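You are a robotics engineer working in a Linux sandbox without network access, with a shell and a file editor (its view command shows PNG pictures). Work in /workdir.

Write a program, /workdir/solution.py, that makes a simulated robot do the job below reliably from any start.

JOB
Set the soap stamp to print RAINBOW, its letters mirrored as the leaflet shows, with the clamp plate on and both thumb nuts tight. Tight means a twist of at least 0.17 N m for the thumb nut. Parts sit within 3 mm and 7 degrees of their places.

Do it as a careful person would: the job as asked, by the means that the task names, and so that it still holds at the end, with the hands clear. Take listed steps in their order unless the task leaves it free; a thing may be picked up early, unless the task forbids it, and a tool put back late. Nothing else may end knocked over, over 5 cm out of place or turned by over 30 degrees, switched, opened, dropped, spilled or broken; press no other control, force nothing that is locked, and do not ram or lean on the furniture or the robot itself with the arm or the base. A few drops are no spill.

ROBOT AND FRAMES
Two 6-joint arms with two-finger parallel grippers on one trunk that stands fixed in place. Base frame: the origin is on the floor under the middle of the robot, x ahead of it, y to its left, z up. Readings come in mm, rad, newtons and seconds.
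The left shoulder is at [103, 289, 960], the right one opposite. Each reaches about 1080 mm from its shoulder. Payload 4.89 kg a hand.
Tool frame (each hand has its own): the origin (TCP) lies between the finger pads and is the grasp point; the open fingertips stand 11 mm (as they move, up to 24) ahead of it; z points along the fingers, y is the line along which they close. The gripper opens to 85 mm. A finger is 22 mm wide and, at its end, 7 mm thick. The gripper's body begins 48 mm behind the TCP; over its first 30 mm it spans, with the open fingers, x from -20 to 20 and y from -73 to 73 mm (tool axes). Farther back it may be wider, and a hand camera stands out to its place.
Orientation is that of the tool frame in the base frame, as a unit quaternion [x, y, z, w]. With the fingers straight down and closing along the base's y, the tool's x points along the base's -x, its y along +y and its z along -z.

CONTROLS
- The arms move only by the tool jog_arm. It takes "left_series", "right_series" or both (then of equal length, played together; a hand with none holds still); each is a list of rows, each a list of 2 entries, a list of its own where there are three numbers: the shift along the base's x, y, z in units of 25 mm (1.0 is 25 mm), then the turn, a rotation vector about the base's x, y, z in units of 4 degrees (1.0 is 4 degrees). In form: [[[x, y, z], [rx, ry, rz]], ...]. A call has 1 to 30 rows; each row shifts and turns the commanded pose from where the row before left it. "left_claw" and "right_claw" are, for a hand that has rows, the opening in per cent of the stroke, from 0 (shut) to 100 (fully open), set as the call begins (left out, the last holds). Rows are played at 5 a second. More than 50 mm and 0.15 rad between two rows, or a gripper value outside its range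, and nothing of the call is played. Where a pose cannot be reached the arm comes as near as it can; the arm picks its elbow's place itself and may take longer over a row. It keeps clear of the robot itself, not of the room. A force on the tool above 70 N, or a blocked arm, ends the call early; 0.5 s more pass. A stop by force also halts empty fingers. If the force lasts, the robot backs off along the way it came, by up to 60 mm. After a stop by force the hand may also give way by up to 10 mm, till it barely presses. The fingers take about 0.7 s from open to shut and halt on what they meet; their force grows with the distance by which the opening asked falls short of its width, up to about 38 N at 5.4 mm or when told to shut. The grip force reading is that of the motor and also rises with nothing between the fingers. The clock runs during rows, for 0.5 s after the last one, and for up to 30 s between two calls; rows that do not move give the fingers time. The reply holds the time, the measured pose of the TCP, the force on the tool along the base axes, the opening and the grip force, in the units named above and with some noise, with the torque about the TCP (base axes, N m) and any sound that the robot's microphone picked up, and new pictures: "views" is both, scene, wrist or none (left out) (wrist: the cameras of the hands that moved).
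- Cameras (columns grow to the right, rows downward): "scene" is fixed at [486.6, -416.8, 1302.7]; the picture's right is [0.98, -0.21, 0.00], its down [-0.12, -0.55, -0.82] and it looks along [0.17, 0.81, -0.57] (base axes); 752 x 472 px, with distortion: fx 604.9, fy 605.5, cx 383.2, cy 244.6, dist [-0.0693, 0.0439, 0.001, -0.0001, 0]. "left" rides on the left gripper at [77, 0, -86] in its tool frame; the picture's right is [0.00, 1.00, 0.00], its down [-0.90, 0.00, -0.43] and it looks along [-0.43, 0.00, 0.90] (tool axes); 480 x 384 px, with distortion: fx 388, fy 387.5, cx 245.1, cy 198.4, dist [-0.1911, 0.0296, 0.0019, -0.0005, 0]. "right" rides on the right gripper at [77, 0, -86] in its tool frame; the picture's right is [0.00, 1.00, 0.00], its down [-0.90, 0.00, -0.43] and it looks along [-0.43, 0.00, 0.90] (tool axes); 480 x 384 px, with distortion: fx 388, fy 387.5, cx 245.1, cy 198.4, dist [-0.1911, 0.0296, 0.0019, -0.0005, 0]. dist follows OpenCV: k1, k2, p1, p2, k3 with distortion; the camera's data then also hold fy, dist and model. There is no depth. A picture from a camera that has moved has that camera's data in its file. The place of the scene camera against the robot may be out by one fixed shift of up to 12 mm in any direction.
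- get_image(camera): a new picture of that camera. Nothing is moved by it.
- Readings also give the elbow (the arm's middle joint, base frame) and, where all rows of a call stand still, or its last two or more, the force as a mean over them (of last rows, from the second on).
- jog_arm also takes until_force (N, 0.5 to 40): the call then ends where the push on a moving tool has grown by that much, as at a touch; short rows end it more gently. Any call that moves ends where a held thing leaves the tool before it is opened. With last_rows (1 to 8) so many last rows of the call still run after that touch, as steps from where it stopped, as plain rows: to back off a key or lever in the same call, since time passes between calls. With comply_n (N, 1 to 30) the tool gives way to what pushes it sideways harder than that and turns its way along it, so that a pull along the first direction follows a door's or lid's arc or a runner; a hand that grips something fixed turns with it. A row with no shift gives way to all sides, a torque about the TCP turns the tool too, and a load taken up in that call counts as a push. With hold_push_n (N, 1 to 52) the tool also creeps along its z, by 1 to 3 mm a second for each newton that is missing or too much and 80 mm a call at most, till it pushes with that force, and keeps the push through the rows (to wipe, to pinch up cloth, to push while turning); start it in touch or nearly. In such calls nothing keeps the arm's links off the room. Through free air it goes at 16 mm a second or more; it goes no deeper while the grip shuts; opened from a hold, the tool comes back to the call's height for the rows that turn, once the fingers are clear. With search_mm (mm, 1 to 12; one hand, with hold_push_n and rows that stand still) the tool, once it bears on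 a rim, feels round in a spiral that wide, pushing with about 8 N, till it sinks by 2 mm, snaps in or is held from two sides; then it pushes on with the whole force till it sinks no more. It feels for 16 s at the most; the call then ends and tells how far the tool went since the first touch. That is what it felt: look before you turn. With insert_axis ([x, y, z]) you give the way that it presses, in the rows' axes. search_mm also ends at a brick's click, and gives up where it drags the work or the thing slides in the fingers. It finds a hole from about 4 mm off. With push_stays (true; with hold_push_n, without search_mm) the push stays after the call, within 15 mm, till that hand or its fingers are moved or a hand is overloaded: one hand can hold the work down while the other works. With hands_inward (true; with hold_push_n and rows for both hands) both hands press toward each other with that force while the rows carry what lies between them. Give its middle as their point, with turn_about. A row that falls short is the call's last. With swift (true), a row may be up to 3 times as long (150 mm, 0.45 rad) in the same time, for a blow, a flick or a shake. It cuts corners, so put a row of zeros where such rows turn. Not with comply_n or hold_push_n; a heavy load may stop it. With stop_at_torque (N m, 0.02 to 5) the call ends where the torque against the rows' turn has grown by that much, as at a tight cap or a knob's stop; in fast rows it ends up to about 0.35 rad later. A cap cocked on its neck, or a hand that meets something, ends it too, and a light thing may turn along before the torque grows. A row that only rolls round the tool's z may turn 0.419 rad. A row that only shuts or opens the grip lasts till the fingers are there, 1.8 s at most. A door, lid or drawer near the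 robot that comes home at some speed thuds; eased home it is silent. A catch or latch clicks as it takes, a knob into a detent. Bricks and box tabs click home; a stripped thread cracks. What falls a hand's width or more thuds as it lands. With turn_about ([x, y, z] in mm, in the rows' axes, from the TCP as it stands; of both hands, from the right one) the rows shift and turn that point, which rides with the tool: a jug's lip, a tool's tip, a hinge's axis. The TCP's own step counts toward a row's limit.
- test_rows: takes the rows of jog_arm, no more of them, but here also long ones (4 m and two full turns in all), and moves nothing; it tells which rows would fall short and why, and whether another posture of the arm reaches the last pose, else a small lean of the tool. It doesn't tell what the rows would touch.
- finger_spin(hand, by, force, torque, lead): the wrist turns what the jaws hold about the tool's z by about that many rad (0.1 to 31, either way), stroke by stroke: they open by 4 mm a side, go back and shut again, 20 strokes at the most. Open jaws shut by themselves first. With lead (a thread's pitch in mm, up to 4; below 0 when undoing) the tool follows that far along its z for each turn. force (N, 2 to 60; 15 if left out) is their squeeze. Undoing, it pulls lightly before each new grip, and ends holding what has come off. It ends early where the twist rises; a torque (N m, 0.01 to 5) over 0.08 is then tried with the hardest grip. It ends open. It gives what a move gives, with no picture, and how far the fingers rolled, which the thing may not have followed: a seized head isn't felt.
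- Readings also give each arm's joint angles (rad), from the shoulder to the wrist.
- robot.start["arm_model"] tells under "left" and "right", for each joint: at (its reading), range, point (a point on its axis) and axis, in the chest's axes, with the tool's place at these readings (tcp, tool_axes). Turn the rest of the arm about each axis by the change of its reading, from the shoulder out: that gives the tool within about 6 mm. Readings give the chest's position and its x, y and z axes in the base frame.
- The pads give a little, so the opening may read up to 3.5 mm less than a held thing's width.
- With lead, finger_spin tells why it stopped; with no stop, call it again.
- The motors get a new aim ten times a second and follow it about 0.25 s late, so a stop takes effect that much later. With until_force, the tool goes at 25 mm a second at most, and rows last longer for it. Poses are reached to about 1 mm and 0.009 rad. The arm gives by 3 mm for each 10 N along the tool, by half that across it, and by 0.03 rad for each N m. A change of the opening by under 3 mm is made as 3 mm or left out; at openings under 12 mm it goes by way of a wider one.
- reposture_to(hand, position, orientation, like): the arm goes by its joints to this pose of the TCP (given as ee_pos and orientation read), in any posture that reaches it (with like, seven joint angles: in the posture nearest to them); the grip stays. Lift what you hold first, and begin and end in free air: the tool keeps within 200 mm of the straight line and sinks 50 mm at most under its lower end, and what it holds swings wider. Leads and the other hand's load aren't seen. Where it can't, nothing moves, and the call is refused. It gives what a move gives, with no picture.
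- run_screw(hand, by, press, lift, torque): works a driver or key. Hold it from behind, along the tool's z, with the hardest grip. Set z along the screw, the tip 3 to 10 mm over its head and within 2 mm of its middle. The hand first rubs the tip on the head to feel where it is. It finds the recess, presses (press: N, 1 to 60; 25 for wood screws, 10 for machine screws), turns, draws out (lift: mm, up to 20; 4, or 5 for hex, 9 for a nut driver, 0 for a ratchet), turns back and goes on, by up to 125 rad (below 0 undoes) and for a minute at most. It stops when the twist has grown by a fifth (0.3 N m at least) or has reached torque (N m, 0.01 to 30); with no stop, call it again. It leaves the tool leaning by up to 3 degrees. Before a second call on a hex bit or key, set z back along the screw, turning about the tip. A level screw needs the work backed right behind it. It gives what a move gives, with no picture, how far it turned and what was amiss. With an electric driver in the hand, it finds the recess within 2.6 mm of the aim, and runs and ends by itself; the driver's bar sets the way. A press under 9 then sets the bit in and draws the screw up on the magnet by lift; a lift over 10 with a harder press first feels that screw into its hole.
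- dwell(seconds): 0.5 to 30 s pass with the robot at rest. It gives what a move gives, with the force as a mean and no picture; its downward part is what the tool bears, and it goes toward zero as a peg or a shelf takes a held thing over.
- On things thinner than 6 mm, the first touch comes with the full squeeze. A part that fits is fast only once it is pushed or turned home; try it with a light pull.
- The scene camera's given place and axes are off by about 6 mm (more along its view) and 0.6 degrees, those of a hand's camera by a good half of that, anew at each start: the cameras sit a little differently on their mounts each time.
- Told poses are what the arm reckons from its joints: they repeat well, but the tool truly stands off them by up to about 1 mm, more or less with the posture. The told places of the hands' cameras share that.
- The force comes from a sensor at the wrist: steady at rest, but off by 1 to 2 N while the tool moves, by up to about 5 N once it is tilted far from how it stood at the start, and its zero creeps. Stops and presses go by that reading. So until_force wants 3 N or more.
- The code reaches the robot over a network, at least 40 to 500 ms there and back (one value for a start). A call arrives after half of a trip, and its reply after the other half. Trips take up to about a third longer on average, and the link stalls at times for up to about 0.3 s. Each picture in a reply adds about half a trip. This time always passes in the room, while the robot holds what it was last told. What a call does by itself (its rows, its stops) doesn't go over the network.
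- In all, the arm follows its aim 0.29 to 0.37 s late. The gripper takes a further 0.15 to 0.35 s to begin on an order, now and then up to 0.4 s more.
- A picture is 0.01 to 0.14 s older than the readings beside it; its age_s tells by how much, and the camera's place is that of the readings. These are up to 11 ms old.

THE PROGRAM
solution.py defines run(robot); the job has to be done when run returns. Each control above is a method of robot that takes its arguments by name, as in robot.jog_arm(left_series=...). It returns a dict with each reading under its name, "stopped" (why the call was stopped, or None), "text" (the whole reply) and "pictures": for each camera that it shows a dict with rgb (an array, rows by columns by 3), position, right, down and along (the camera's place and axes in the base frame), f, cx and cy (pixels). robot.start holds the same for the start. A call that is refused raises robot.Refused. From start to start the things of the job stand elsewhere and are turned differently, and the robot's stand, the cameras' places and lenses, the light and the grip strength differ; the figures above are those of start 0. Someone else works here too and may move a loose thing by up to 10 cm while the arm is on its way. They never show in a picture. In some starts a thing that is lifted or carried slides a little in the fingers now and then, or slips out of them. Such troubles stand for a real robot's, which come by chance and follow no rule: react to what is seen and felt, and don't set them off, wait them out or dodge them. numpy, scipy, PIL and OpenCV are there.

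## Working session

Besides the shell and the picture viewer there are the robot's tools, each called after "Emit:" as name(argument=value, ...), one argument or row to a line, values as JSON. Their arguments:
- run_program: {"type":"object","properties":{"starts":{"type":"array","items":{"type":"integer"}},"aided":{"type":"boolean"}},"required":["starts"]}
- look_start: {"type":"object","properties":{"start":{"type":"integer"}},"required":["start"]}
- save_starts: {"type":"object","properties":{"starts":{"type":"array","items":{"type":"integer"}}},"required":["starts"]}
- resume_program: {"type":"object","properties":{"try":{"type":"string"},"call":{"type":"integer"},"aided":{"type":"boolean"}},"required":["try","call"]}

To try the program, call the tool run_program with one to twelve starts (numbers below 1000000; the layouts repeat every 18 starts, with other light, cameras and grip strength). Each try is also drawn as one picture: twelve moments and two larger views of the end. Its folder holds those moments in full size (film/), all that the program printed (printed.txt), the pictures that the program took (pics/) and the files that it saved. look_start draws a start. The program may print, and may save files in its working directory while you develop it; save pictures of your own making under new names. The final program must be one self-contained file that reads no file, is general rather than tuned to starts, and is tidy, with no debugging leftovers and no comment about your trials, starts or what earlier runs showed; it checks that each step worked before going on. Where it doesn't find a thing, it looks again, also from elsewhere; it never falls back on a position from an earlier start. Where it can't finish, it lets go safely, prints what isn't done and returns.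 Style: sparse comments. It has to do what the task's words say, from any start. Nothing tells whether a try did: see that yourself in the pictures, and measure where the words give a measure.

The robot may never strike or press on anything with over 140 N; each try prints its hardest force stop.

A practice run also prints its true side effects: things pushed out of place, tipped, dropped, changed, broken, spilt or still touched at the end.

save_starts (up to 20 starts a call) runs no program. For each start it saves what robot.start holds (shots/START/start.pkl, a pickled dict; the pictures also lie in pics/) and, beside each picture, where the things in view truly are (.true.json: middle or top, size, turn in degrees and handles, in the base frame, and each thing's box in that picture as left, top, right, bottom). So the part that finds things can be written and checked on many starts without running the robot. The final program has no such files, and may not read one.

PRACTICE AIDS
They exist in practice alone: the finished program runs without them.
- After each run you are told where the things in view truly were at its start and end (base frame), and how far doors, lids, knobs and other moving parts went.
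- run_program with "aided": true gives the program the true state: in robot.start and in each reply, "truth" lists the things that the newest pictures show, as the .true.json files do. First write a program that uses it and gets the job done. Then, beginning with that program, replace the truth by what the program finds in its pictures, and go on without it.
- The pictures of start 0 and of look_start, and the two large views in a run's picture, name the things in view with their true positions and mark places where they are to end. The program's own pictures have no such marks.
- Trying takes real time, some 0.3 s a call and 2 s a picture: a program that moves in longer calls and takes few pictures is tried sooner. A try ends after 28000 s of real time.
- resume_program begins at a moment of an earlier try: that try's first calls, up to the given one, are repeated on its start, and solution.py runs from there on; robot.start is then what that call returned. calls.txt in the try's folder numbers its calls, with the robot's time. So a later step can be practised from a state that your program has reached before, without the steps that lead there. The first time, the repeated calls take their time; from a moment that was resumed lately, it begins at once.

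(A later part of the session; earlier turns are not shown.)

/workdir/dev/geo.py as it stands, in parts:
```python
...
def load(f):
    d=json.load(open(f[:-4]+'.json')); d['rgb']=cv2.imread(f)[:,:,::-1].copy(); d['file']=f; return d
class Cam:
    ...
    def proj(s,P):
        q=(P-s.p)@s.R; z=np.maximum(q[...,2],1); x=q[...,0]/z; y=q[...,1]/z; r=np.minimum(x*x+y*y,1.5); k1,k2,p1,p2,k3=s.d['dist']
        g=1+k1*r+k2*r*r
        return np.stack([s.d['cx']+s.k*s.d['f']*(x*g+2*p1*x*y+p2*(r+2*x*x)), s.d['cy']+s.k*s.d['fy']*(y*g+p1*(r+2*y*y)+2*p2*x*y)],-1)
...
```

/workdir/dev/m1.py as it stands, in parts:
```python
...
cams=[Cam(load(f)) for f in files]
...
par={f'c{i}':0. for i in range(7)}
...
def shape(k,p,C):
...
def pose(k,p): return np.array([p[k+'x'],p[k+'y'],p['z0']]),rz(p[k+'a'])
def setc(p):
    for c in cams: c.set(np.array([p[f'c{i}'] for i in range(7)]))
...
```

View /workdir/view/a.png

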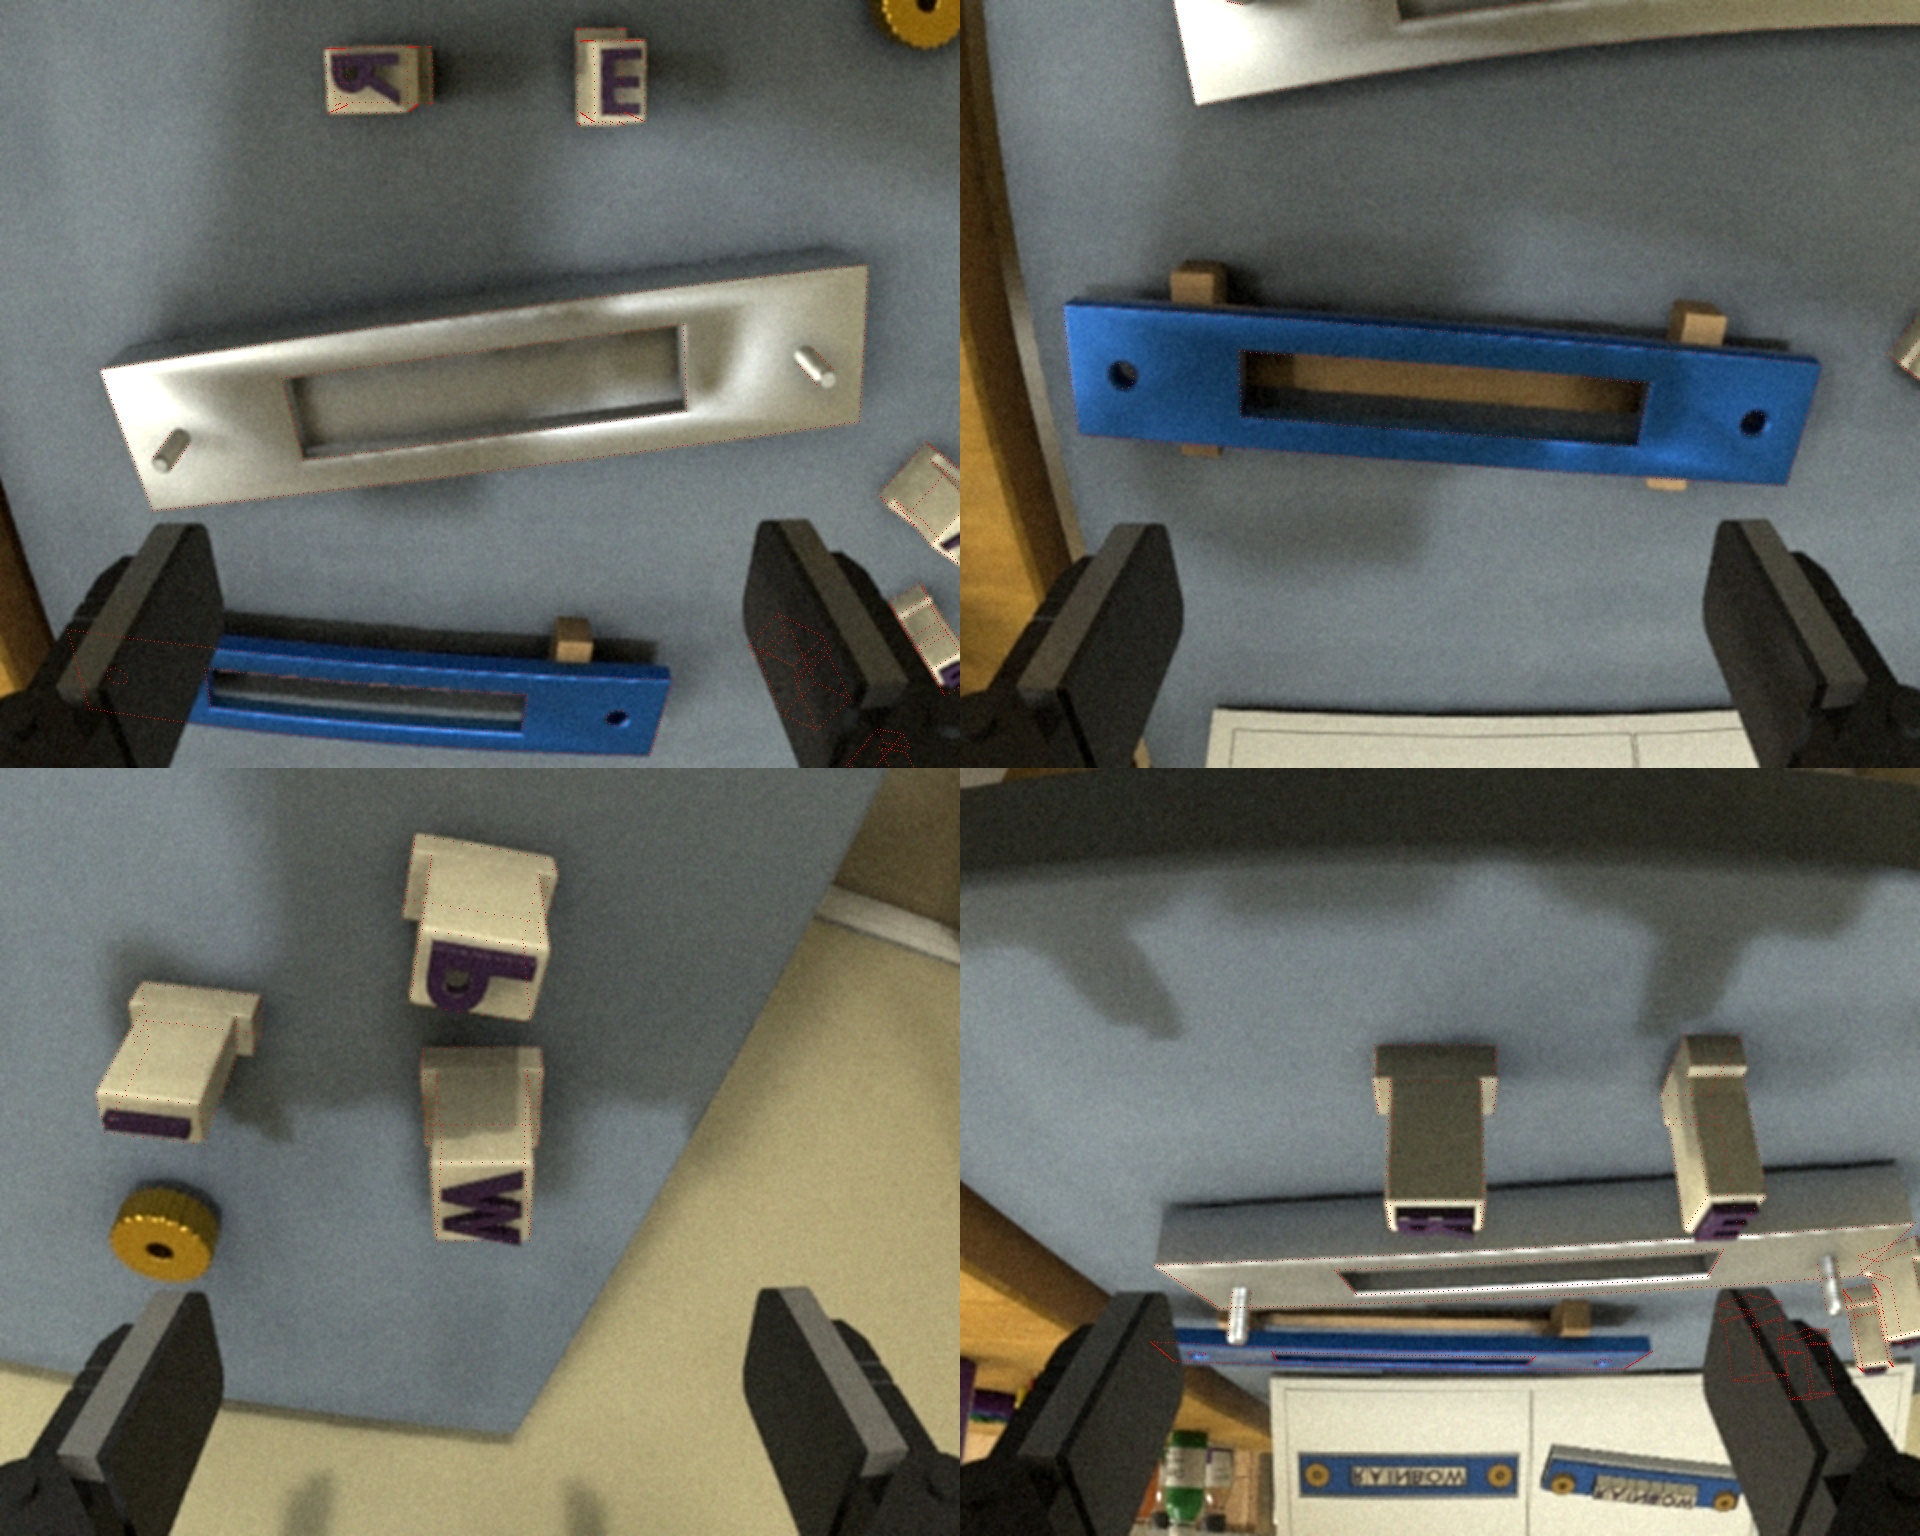

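```bash
cd /workdir; python3 dev/m1.py b; cat > dev/m2.py <<'E'
import sys; sys.path.insert(0,'dev')
from m1 import *
setc(par)
def ortho(k,ci,plane,ext,res=0.05):
    o,R=pose(k,par); c=cams[ci]; sh=np.array([par.get(f'v{ci}{a}',0) for a in 'xyz'])
    u=np.arange(ext[0],ext[1],res); v=np.arange(ext[3],ext[2],-res); U,V=np.meshgrid(u,v)
    ax,val=plane
    P=np.stack({'z':[U,V,0*U+val],'y':[U,0*U+val,V],'x':[0*U+val,U,V]}[ax],-1)@R.T+o+sh
    uv=c.proj(P).astype(np.float32)
    return cv2.remap(c.d['rgb'][:,:,::-1].copy(),uv[...,0],uv[...,1],cv2.INTER_CUBIC)
def grid(im,ext,res=0.05,step=2):
    im=cv2.convertScaleAbs(im,alpha=1.5)
    for x in np.arange(np.ceil(ext[0]/step)*step,ext[1],step):
        for y in np.arange(np.ceil(ext[2]/step)*step,ext[3],step):
            cv2.circle(im,(int((x-ext[0])/res),int((ext[3]-y)/res)),2 if x%10==0 and y%10==0 else 1,(0,0,255),-1)
    return im
if __name__=='__main__':
    for i,f in enumerate(files): print(i,f[5:8]+f[-12:-9],end='; ')
    e=(76,100,10,44); a=[grid(ortho('H',25,('y',0),(-100,-76,10,44)),(-100,-76,10,44)),grid(ortho('H',16,('y',0),e),e)]
    e=(-16,16,-3,40)
    b=[grid(ortho('R',16,('x',7.1),e),e),grid(ortho('W',10,('y',12),e),e)]
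    e=(-14,14,-14,14)
    H=max(x.shape[0] for x in a+b)
    row=np.hstack([np.pad(x,((0,H-x.shape[0]),(0,0),(0,0))) for x in a+b])
    cv2.imwrite('view/a.png',cv2.resize(row,None,fx=.85,fy=.85,interpolation=cv2.INTER_AREA))
E
python3 dev/m2.py
```

```text
med 0.25612425569335373 9883
med 0.23213052498036957 9220
{'c0': 0.78, 'c1': 1.09, 'c2': 0.05, 'c3': 0.32, 'c4': 0.37, 'c5': 0.28, 'c6': 0.16, 'Hx': 619.15, 'Hy': 178.41, 'Ha': -81.97, 'Cx': 735.64, 'Cy': 136.17, 'Ca': -95.17, 'Wx': 531.66, 'Wy': 441.52, 'Wa': 103.53, 'Ox': 729.26, 'Oy': 289.93, 'Oa': -31.72, 'Bx': 718.9, 'By': 340.29, 'Ba': -53.67, 'Nx': 798.22, 'Ny': 346.37, 'Na': 70.26, 'Ix': 590.89, 'Iy': 434.07, 'Ia': -87.18, 'Ax': 659.72, 'Ay': 324.1, 'Aa': 57.1, 'Rx': 536.25, 'Ry': 152.61, 'Ra': 179.49, 'Px': 543.16, 'Py': 395.95, 'Pa': -87.48, 'Ex': 536.57, 'Ey': 207.93, 'Ea': -88.0, 'Ww': 20.95, 'Ow': 16.85, 'Bw': 13.16, 'Nw': 15.02, 'Iw': 9.13, 'Aw': 16.06, 'Rw': 14.27, 'Pw': 12.04, 'Ew': 11.58, 'z0': 740.73, 'bh': 33.34, 'bd': 17.8, 'fd': 24.12, 'fh': 7.5, 'hl': 211.86, 'hw': 47.19, 'hh': 19.19, 'pl': 108.89, 'pw': 25.71, 'px': 0.03, 'py': -0.19, 'pd': 7.0, 'cl': 208.44, 'cw': 39.43, 'cz': 20.59, 'wl': 110.84, 'ww': 19.46, 'wx': 0.09, 'wy': 0.03, 'sx1': -88.02, 'sx2': 88.01, 'sh': 37.0, 'sr': 2.91, 'hx1': -87.88, 'hx2': 89.43, 'hr': 3.56}
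[[0.0, 0.0, 0.0], [0.02, 0.09, -0.07], [0.12, -0.05, 0.0], [-0.01, 0.01, 0.08], [-0.02, 0.03, -0.04], [-0.1, -0.0, -0.07], [0.0, 0.04, 0.03], [0.04, -0.11, -0.11], [0.05, 0.06, 0.02], [-0.24, -0.05, -0.04], [-0.03, 0.04, -0.1], [0.02, -0.22, 0.09], [0.16, -0.03, -0.0], [-0.02, 0.05, 0.0], [-0.05, -0.1, -0.08], [0.04, -0.03, 0.02], [0.01, -0.02, -0.06], [-0.01, -0.01, 0.04], [-0.11, 0.04, -0.04], [-0.19, 0.15, 0.0], [-0.03, 0.05, -0.02], [0.07, 0.17, 0.0], [0.02, -0.1, 0.05], [0.07, 0.0, 0.01], [0.02, -0.03, -0.04], [-0.08, -0.12, -0.04], [-0.02, 0.05, 0.11], [0.11, 0.07, 0.08], [-0.02, 0.06, 0.01], [-0.02, -0.03, -0.1], [0.05, 0.03, 0.1], [0.0, -0.1, 0.09], [0.12, 0.01, -0.05], [-0.12, -0.06, -0.05], [-0.04, 0.04, -0.02], [0.13, -0.02, 0.04], [0.06, 0.06, 0.02], [-0.06, 0.09, 0.01], [0.06, -0.07, 0.11]]
0 003012; 1 003013; 2 003015; 3 003016; 4 003017; 5 003019; 6 003020; 7 003021; 8 003023; 9 003024; 10 004005; 11 004009; 12 004013; 13 004017; 14 004021; 15 004025; 16 004029; 17 004033; 18 004037; 19 004041; 20 004044; 21 004048; 22 004052; 23 004053; 24 004057; 25 004061; 26 004065; 27 004069; 28 004073; 29 004078; 30 004082; 31 004086; 32 004091; 33 004095; 34 004099; 35 004104; 36 004107; 37 004111; 38 004114; 
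```

View /workdir/view/a.png

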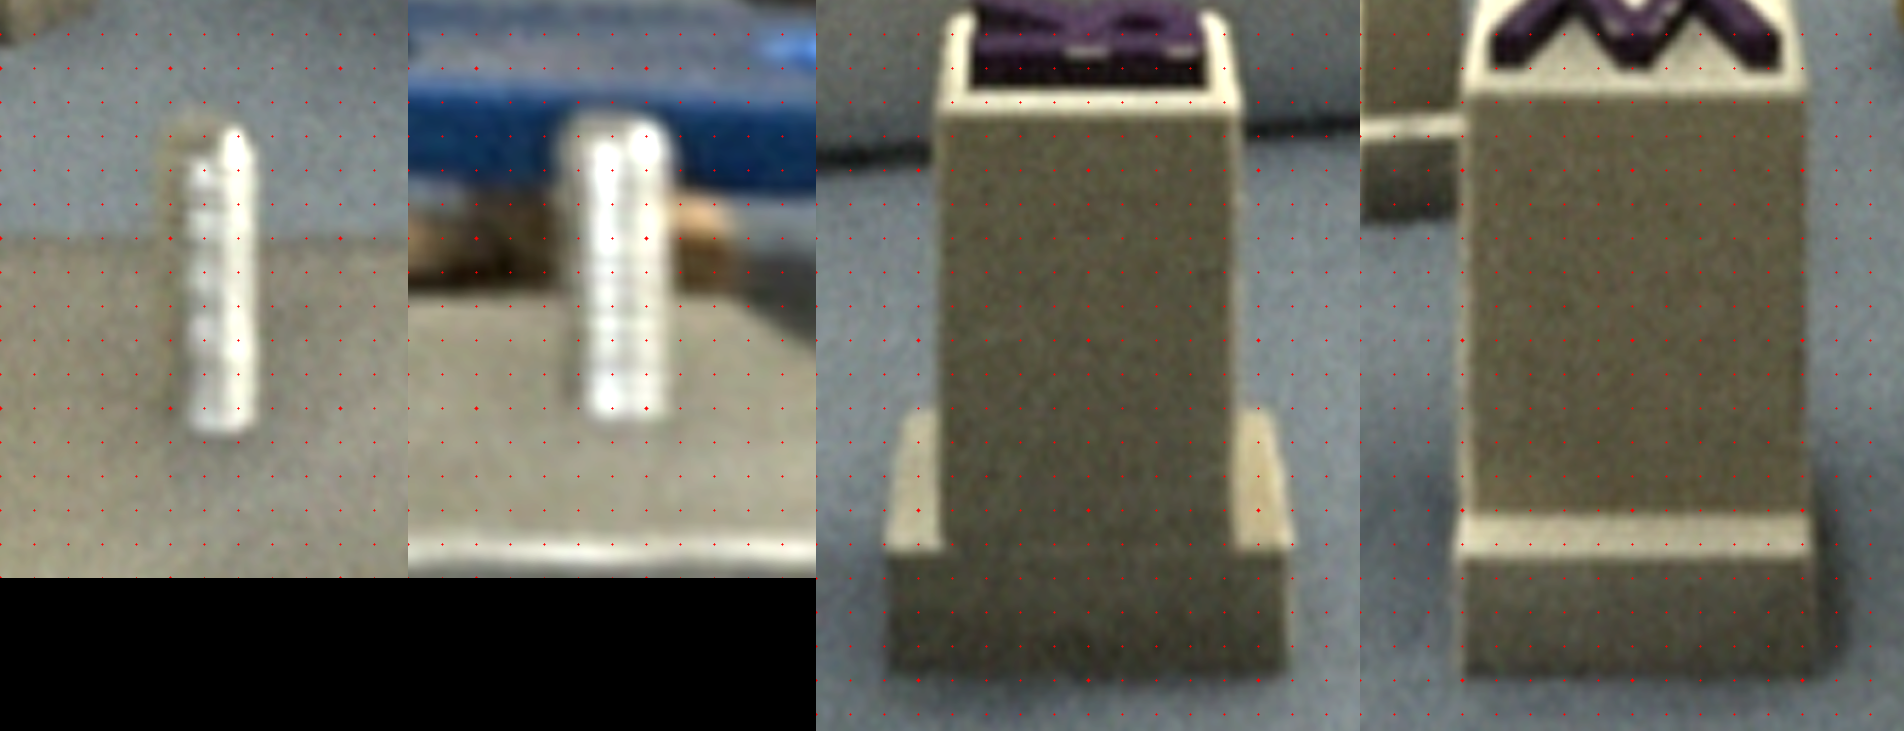

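```bash
cd /workdir; cat > dev/m3.py <<'E'
import sys; sys.path.insert(0,'dev')
from m2 import *
par.update(Ux=511,Uy=291,Ua=-90)
def g(k,ci,pl,e): return grid(ortho(k,ci,pl,e,.06),e,.06)
a=[g('C',36,('z',21.2),(-106,-78,-14,14)),g('C',37,('z',21.2),(78,106,-14,14)),g('U',14,('y',0),(-16,16,-8,20)),g('U',15,('z',13.5),(-15,15,-14,14))]
b=[g('H',26,('z',19.3),(-66,-38,-14,14)),g('H',27,('z',19.3),(38,66,-14,14)),g('H',28,('z',19.3),(38,70,-14,14)),g('H',29,('z',19.3),(-68,-38,-14,14))]
cv2.imwrite('view/a.png',np.vstack([np.hstack(a)[:,:1960],np.hstack(b)[:,:1960]]))
E
python3 dev/m3.py
```

```text
(no output)
```

View /workdir/view/a.png

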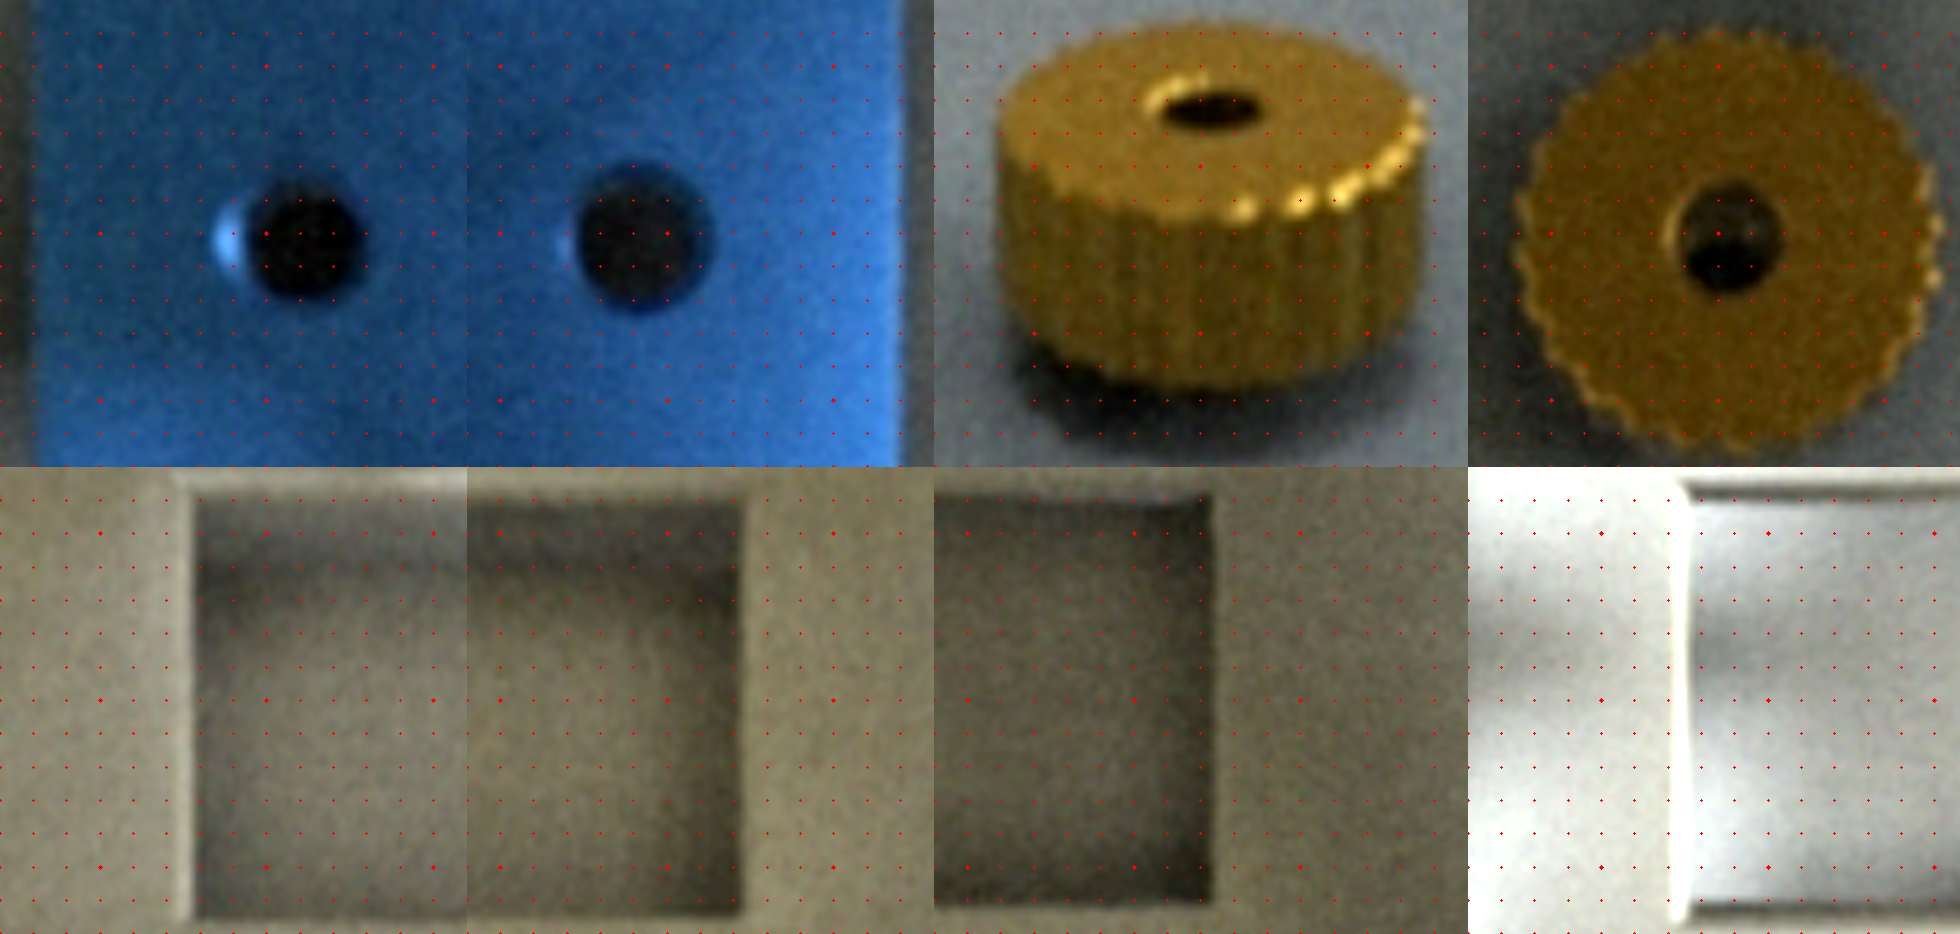

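```bash
cd /workdir; cat > dev/k1.py <<'E'
import sys; sys.path.insert(0,'dev')
from geo import *
st=pickle.load(open('shots/0/start.pkl','rb'))
def fk(side,q):
    m=st['arm_model'][side]; R=np.eye(3); t=np.array([0,0,960.]); pts=[]
    for a,p,ax,qq in zip(m['at'],m['point'],m['axis'],q):
        p=np.array(p); pts.append(R@p+t)
        Rj=Rot.from_rotvec(np.array(ax)*(qq-a)).as_matrix()
        t=t+R@(p-Rj@p); R=R@Rj
    return np.array(pts),R@m['tcp']+t,R@np.array(m['tool_axes']).T
for q in([-0.714, 0.063, 0.0, 2.59, 2.894, 0.918, -1.196],[-0.436, 0.171, 0.0, 2.203, 2.337, 1.431, 1.368],[-0.337, 0.175, 0.0, 2.192, 2.365, 1.573, -0.337]):
    p,t,R=fk('left',q); print(np.round(p).tolist(),np.round(t,1))
# ortho map of table from start views
def ortho(d,z,ext,res):
    c=Cam(d); X,Y=np.meshgrid(np.arange(ext[1],ext[0],-res),np.arange(ext[3],ext[2],-res),indexing='ij')
    P=np.stack([X,Y,0*X+z],-1); uv=c.proj(P).astype(np.float32); q=(P-c.p)@c.R
    uv[np.hypot(q[...,0],q[...,1])>1.1*q[...,2]]=-9
    im=cv2.remap(d['rgb'][:,:,::-1].copy(),uv[...,0],uv[...,1],cv2.INTER_LINEAR); im=cv2.convertScaleAbs(im,alpha=1.4)
    for x in range(ext[0],ext[1],50):
        for y in range(ext[2],ext[3],50):
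            cv2.circle(im,(int((ext[3]-y)/res),int((ext[1]-x)/res)),2 if x%100==0 and y%100==0 else 1,(0,0,255),-1)
    return im
e=(300,1400,-300,900)
a=[ortho(pickle.load(open(f'shots/{s}/start.pkl','rb'))['pictures'][c],z,e,2) for s,c,z in[(0,'left',740),(1,'scene',740),(17,'scene',740),(0,'left',0),(1,'scene',0),(17,'left',0)]]
cv2.imwrite('view/a.png',np.vstack([np.hstack(a[:3]),np.hstack(a[3:])]))
E
python3 dev/k1.py
```

```text
[[60.0, 420.0, 960.0], [150.0, 316.0, 960.0], [150.0, 316.0, 960.0], [85.0, 432.0, 1384.0], [224.0, 553.0, 1038.0], [307.0, 457.0, 1038.0], [434.0, 487.0, 985.0]] [511.4 439.3 875.2]
[[60.0, 420.0, 960.0], [118.0, 295.0, 960.0], [118.0, 295.0, 960.0], [128.0, 444.0, 1379.0], [375.0, 559.0, 1097.0], [429.0, 444.0, 1097.0], [522.0, 472.0, 994.0]] [525.6 451.9 853.5]
[[60.0, 420.0, 960.0], [106.0, 290.0, 960.0], [106.0, 290.0, 960.0], [132.0, 438.0, 1379.0], [391.0, 529.0, 1098.0], [433.0, 409.0, 1098.0], [527.0, 442.0, 998.0]] [526.7 442.1 856.1]
```

View /workdir/view/a.png

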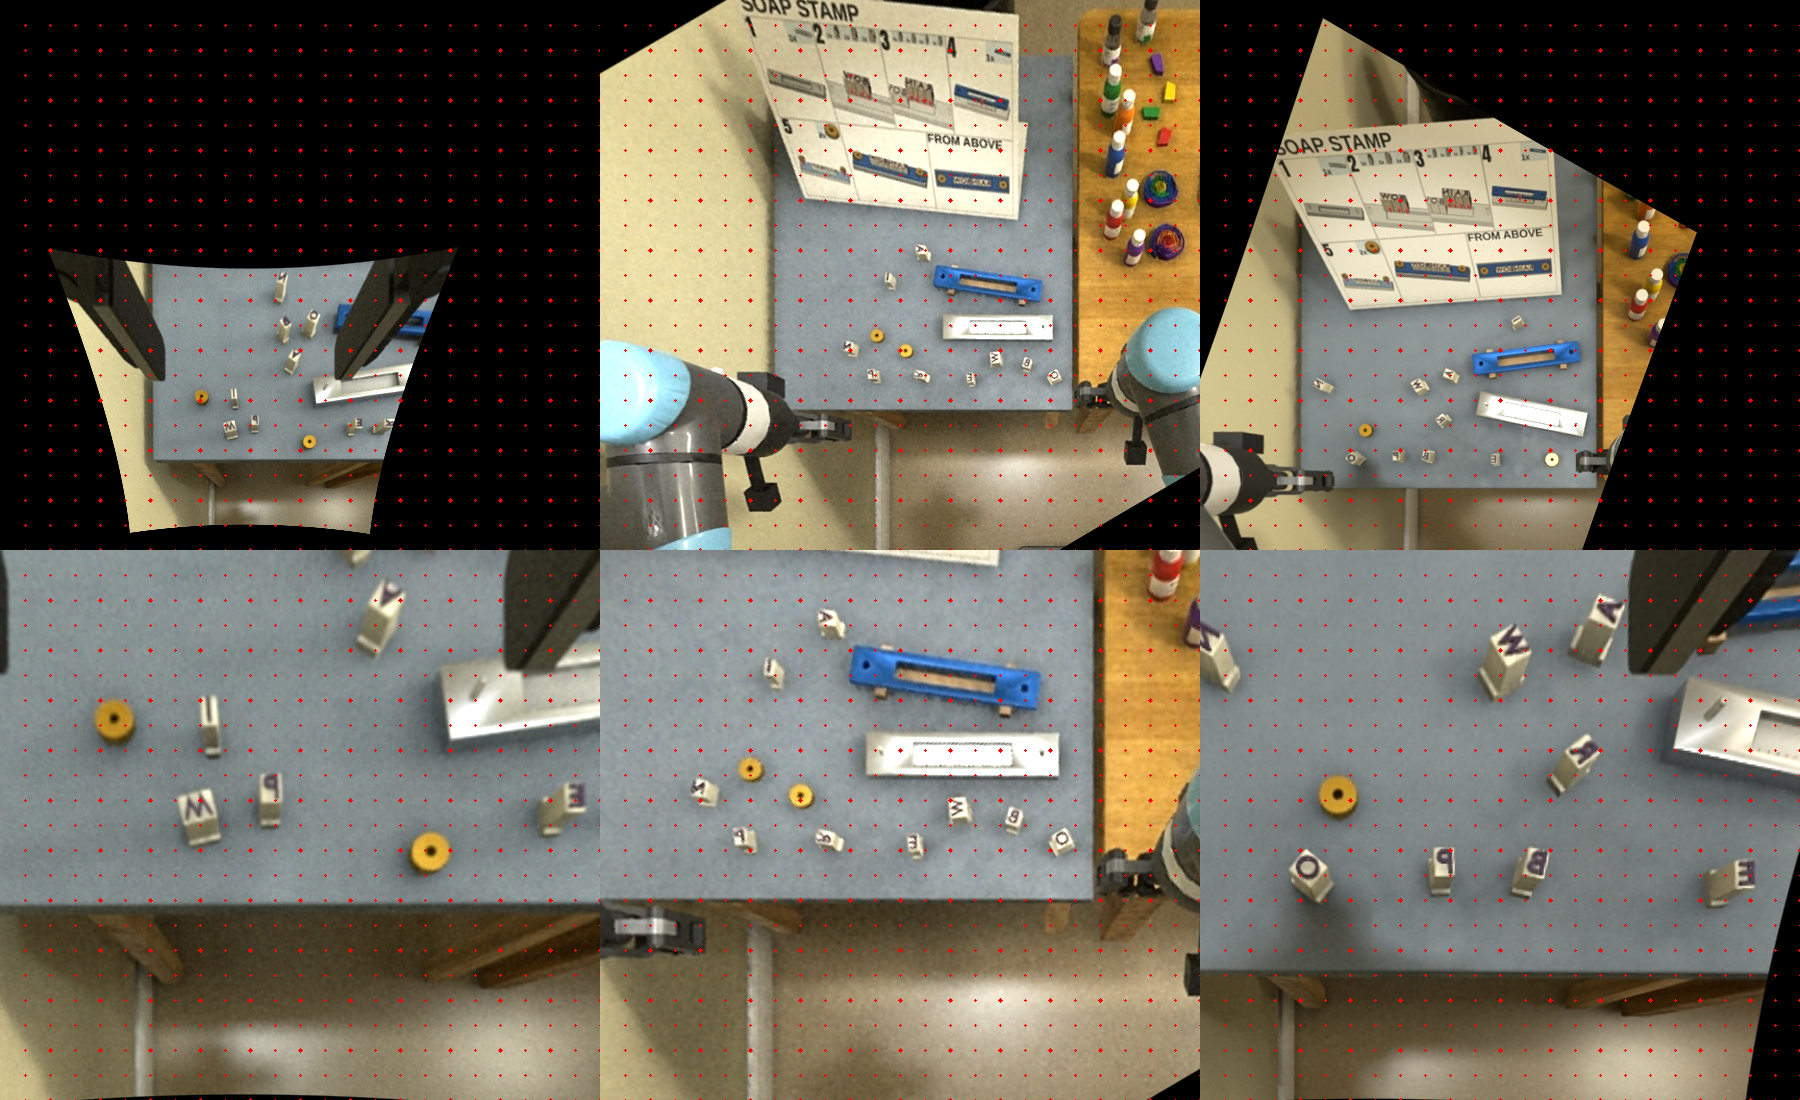

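```bash
cd /workdir
cat > dev/base2.py <<'E'
import numpy as np, cv2, json, pickle
from scipy.spatial.transform import Rotation as Rot
np.set_printoptions(precision=2, suppress=True, linewidth=200)
DOWN = np.diag([-1.0, 1.0, -1.0])
def rz(a): return Rot.from_euler('z', a, degrees=True).as_matrix()
def ry(a): return Rot.from_euler('y', a, degrees=True).as_matrix()
def rx(a): return Rot.from_euler('x', a, degrees=True).as_matrix()
def rv(R): return np.degrees(Rot.from_matrix(R).as_rotvec())
def mat(v): return Rot.from_rotvec(np.radians(v)).as_matrix()
Z=[[0,0,0],[0,0,0]]
def row(d,r=(0,0,0)): return [[float(x)/25 for x in d],[float(x)/4 for x in r]]
class Arm:
    def __init__(s, robot, side):
        s.robot, s.side, s.last = robot, side, robot.start
    @property
    def p(s): return np.array(s.last[s.side+'_ee_pos'], float)
    @property
    def R(s): return Rot.from_quat(s.last[s.side+'_orientation']).as_matrix()
    @property
    def F(s): return np.array(s.last.get(s.side+'_mean force', s.last[s.side+'_contact_force']), float)
    def jog(s, rows, claw=None, **kw):
        a = {s.side+'_series': rows}
        if claw is not None: a[s.side+'_claw'] = float(claw)/85*100
        s.last = s.robot.jog_arm(**a, **kw)
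        if s.last['stopped']: print('STOP', s.last['stopped'])
        return s.last
    def by(s, d, r=(0,0,0), step=30, turn=7.5, hold=1, **kw):
        d=np.array(d,float); r=np.array(r,float)
        n = max(1, int(np.ceil(max(np.linalg.norm(d)/step, np.linalg.norm(r)/turn))))
        return s.jog([row(d/n,r/n)]*n+[Z]*hold, **kw)
    def go(s, p, R=None, **kw):
        return s.by(np.array(p)-s.p, (0,0,0) if R is None else rv(R@s.R.T), **kw)
    def yaw(s): 
        y=s.R[:,1]; return np.degrees(np.arctan2(-y[0],y[1]))
    def travel(s,p,yaw,**kw):
        d=yaw-s.yaw()
        if abs(d)>120: s.go((s.p+p)/2, rz(s.yaw()+d/2)@DOWN)
        return s.go(p,rz(yaw)@DOWN,**kw)
    def fine(s, P, R, local, tol=.2, axis=None, n=5, tilt=True):
        """bring tool point local to P"""
        for k in range(n):
            e=P-(s.p+s.R@local); r=rv(R@s.R.T)
            if axis is not None and abs(e@axis)<tol and np.linalg.norm(e[:2])<.8 and abs(e[2])<.7 and abs(r[2])<.5: break
            if axis is None and np.linalg.norm(e[:2])<tol and abs(e[2])<.7 and abs(r[2])<.3: break
            best=None
            for a in ((-1,-.5,0,.5,1) if tilt else (0,)):
              for b in ((-1,-.5,0,.5,1) if tilt else (0,)):
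                q=np.round(r*2)/2+[a,b,0]; e2=P-(s.p+mat(q)@s.R@local); d=np.round(e2); rest=(e2-d)[:2]
                c=(np.sum(rest**2) if axis is None else (rest@axis[:2])**2+.1*np.sum(rest**2))+.06*np.sum((q-r)[:2]**2)
                if best is None or c<best[0]: best=(c,d,q)
            _,d,q=best
            s.jog([row(d+[0,0,3],q),Z,row([0,0,-3]),Z])
        print('  fine',k,'err',P-(s.p+s.R@local),rv(R@s.R.T))
    def show(s, tag=''):
        l = s.last; k = s.side
        print(tag, 't', l['time_s'], 'pos', s.p, 'F', s.F, 'T', l[k+'_torque'], 'w', l[k+'_grip_width'], 'gf', l[k+'_gripper_force'])
    def extra(s):
        print('   |',' / '.join(x for x in s.last['text'].split('\n') if not x.startswith(('left_','right_','chest','time_s','left joints','right joints'))))
E
cat > dev/e4.py <<'E'
OB=dict(W=(531.66,441.52,103.53),O=(729.26,289.93,-31.72),B=(718.9,340.29,-53.67),N=(798.22,346.37,70.26),I=(590.89,434.07,-87.18),A=(659.72,324.1,57.1),R=(536.25,152.61,179.49))
WID=dict(W=21,O=16.9,B=13.4,N=15,I=9.4,A=16.1,R=14.3)
H=np.array([619.15,178.41,740.3]); HA=-81.97; RH=rz(HA)
def wrap(a): return (a+180)%360-180
def run(robot):
    L = Arm(robot, 'left'); Rr = Arm(robot, 'right')
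    Rr.go([330,-250,1100])
    L.travel(np.array([600,370,800.]),0,claw=18,hold=5)
    L.by([0,0,-30]); L.show('above')
    L.by([0,0,-15],step=1,until_force=3); L.show('touch'); L.extra()
    L.by([0,0,0],hold=3); L.show('rest')
    for k in range(3): L.by([0,0,1],hold=3); L.show('up')
    L.by([0,0,70])
    x=-54.5
    for k in 'WOBNIAR':
        ox,oy,a=OB[k]; w=WID[k]; o=np.array([ox,oy,740.3]); Rb=rz(a)
        off=max(0,11+1.5-w/2)
        flip=0 if abs(wrap(a))<=90 else 180
        if k=='W': flip=180
        ya=wrap(a+flip); g=o+Rb@[off,0,14+23.8]
        L.travel(g+[0,0,50],ya,claw=34,views='wrist')
        L.go(g+[0,0,28],rz(ya)@DOWN); L.go(g,rz(ya)@DOWN,step=10)
        L.jog([Z],claw=0); L.jog([Z]*3,views='wrist'); L.show(k+' grip')
        loc=L.R.T@(o-L.p); loc[1]=0; Rl=L.R.T@Rb
        L.by([0,0,55],step=15,views='wrist'); L.show('lift')
        yp=wrap(HA+flip); Rp=rz(yp)@DOWN
        T=H+RH@[x+w/2,0,0]; gap=1.5 if k!='R' else 1.0
        L.travel(T+RH@[gap,0,55]-Rp@loc,yp,views='wrist')
        L.go(T+RH@[gap,0,23]-Rp@loc,Rp,step=10)
        L.fine(T+RH@[gap,0,21.5],Rp,loc,axis=RH[:,1],tol=.15)
        L.by([0,0,0],hold=3,views='wrist'); L.show('rim')
        L.by([0,0,-12],step=1,until_force=3,views='wrist'); L.show('down'); L.extra(); print('  foot in holder',RH.T@(L.p+L.R@loc-H))
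        L.by([0,0,0],hold=3); L.show('rest')
        L.by([0,0,1.5],hold=3); L.show('up')
        for j in range(3 if k!='R' else 0):
            L.by(RH@[-1,0,0],hold=3); L.show('slide'); e=RH.T@(L.p+L.R@loc-T); print('   ',e)
            if e[0]<0.1: break
        L.jog([Z]*3,claw=28); L.show('open'); L.extra()
        L.by([0,0,60],step=15,views='wrist')
        x+=w
E
cat dev/base2.py dev/e4.py > solution.py
```

```text
(no output)
```

Emit:
run_program(
  starts=[0],
)

```text
start 0: the program ran to its end; ended at 260 s after 155 calls; force stops 3, the hardest at 75 N; side effects: none; picture: runs/006_start0/film.png
truly, at the start (base frame, mm): stamp holder middle [619.0, 178.0, 758.0], turned -82.0 degrees; w letter block middle [531.0, 442.0, 758.0], turned 104.0 degrees; o letter block middle [729.0, 290.0, 758.0], turned -32.0 degrees; b letter block middle [719.0, 341.0, 758.0], turned -55.0 degrees; n letter block middle [798.0, 347.0, 758.0], turned 70.0 degrees; i letter block middle [591.0, 434.0, 758.0], turned -86.0 degrees; a letter block middle [660.0, 324.0, 758.0], turned 57.0 degrees; r letter block middle [536.0, 153.0, 758.0], turned 180.0 degrees; clamp plate middle [735.0, 136.0, 758.0], turned -95.0 degrees; thumb nut middle [511.0, 291.0, 747.0], turned -178.0 degrees; thumb nut middle [599.0, 498.0, 747.0], turned 111.0 degrees; p letter block middle [543.0, 396.0, 758.0], turned -87.0 degrees; lid middle [767.0, -100.0, 845.0], turned -20.0 degrees; lid middle [818.0, -62.0, 845.0], turned -40.0 degrees; e letter block middle [536.0, 208.0, 758.0], turned -88.0 degrees; purple dye bottle middle [767.0, -100.0, 805.0], turned -20.0 degrees
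truly, at the end (base frame, mm): stamp holder middle [619.0, 179.0, 758.0], turned -82.0 degrees; w letter block middle [613.0, 222.0, 770.0], turned -82.0 degrees; o letter block middle [617.0, 194.0, 760.0], turned 96.0 degrees; b letter block middle [568.0, 171.0, 747.0], turned 7.0 degrees; n letter block middle [626.0, 131.0, 765.0], turned -82.0 degrees; i letter block middle [621.0, 171.0, 770.0], turned -81.0 degrees; a letter block middle [622.0, 158.0, 770.0], turned -81.0 degrees; r letter block middle [626.0, 144.0, 788.0], turned -81.0 degrees; clamp plate middle [735.0, 136.0, 758.0], turned -95.0 degrees; thumb nut middle [511.0, 291.0, 747.0], turned -178.0 degrees; thumb nut middle [599.0, 498.0, 747.0], turned 111.0 degrees; plate rest middle [735.0, 136.0, 747.0], turned -95.0 degrees; e letter block middle [536.0, 208.0, 758.0], turned -88.0 degrees; lid middle [767.0, -100.0, 845.0], turned -20.0 degrees; lid middle [818.0, -62.0, 845.0], turned -40.0 degrees; purple dye bottle middle [767.0, -100.0, 805.0], turned -20.0 degrees
.7
STOP stopped in row 3 (left hand): the force on the tool changed by as much as was asked; the commanded pose now lies on the row's line, as far along as the tool got
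down t 217.7 pos [623.8 142.4 797.2] F [1.2 1.  3.3] T [-0.16, -0.03, 0.02] w 17.8 gf 37.7
   | stops so far: 2, the hardest at 75 N / stopped in row 3 (left hand): the force on the tool changed by as much as was asked; the commanded pose now lies on the row's line, as far along as the tool got
  foot in holder [31.23 -1.   19.75]
rest t 219.2 pos [623.7 142.1 797.2] F [2.98 1.82 3.24] T [-0.05, -0.15, 0.02] w 17.8 gf 37.8
up t 220.7 pos [623.6 141.9 797.6] F [ 4.24  1.7  -0.44] T [-0.01, -0.13, 0.04] w 17.8 gf 38.0
slide t 222.1 pos [623.6 142.1 797.6] F [3.57 0.35 0.88] T [-0.12, -0.13, 0.04] w 17.8 gf 37.5
    [ 2.09 -1.29 20.17]
slide t 223.6 pos [623.4 143.7 797.7] F [4.52 0.03 0.78] T [-0.11, -0.15, 0.03] w 17.8 gf 37.6
    [ 0.48 -1.26 20.27]
slide t 225.0 pos [623.4 144.9 797.5] F [ 2.99 -0.05  0.43] T [-0.02, -0.1, 0.03] w 17.8 gf 37.4
    [-0.66 -1.15 20.07]
open t 226.7 pos [622.4 145.  797.4] F [1.02 0.14 1.09] T [-0.01, -0.04, 0.0] w 28.0 gf 0.0
   | stops so far: 2, the hardest at 75 N
R grip t 236.7 pos [530.5 152.9 778.6] F [-0.41 -0.03  1.25] T [0.0, -0.06, 0.01] w 17.8 gf 37.3
lift t 238.3 pos [530.2 152.7 834.1] F [0.  0.3 0.6] T [-0.04, -0.01, 0.0] w 17.8 gf 37.8
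STOP stopped in row 4 (left hand): the force on the tool passed its limit at 72 N (the readings are from after the stop); the commanded pose is now the measured one
  fine 4 err [-1.92 -0.14 -6.31] [-0.08 -0.09 -0.16]
rim t 252.4 pos [628.3 127.9 806.4] F [ 2.32  4.3  32.1 ] T [-0.03, -0.05, -0.05] w 17.8 gf 37.9
STOP stopped in row 3 (left hand): the force on the tool changed by as much as was asked; the commanded pose now lies on the row's line, as far along as the tool got
down t 253.6 pos [628.4 127.9 806.8] F [0.  0.4 5.3] T [0.0, 0.01, 0.01] w 17.8 gf 37.4
   | stops so far: 3, the hardest at 75 N / stopped in row 3 (left hand): the force on the tool changed by as much as was asked; the commanded pose now lies on the row's line, as far along as the tool got
  foot in holder [45.5   2.04 28.21]
rest t 255.1 pos [628.6 127.8 806.8] F [-0.15  0.83  6.24] T [-0.02, 0.05, 0.0] w 17.8 gf 37.8
up t 256.5 pos [628.6 127.7 806.9] F [0.11 0.61 4.34] T [-0.02, 0.05, 0.0] w 17.8 gf 38.6
open t 258.2 pos [628.6 127.6 807.9] F [0.22 0.44 1.74] T [-0.05, 0.04, 0.0] w 28.0 gf 0.0
   | stops so far: 3, the hardest at 75 N
```

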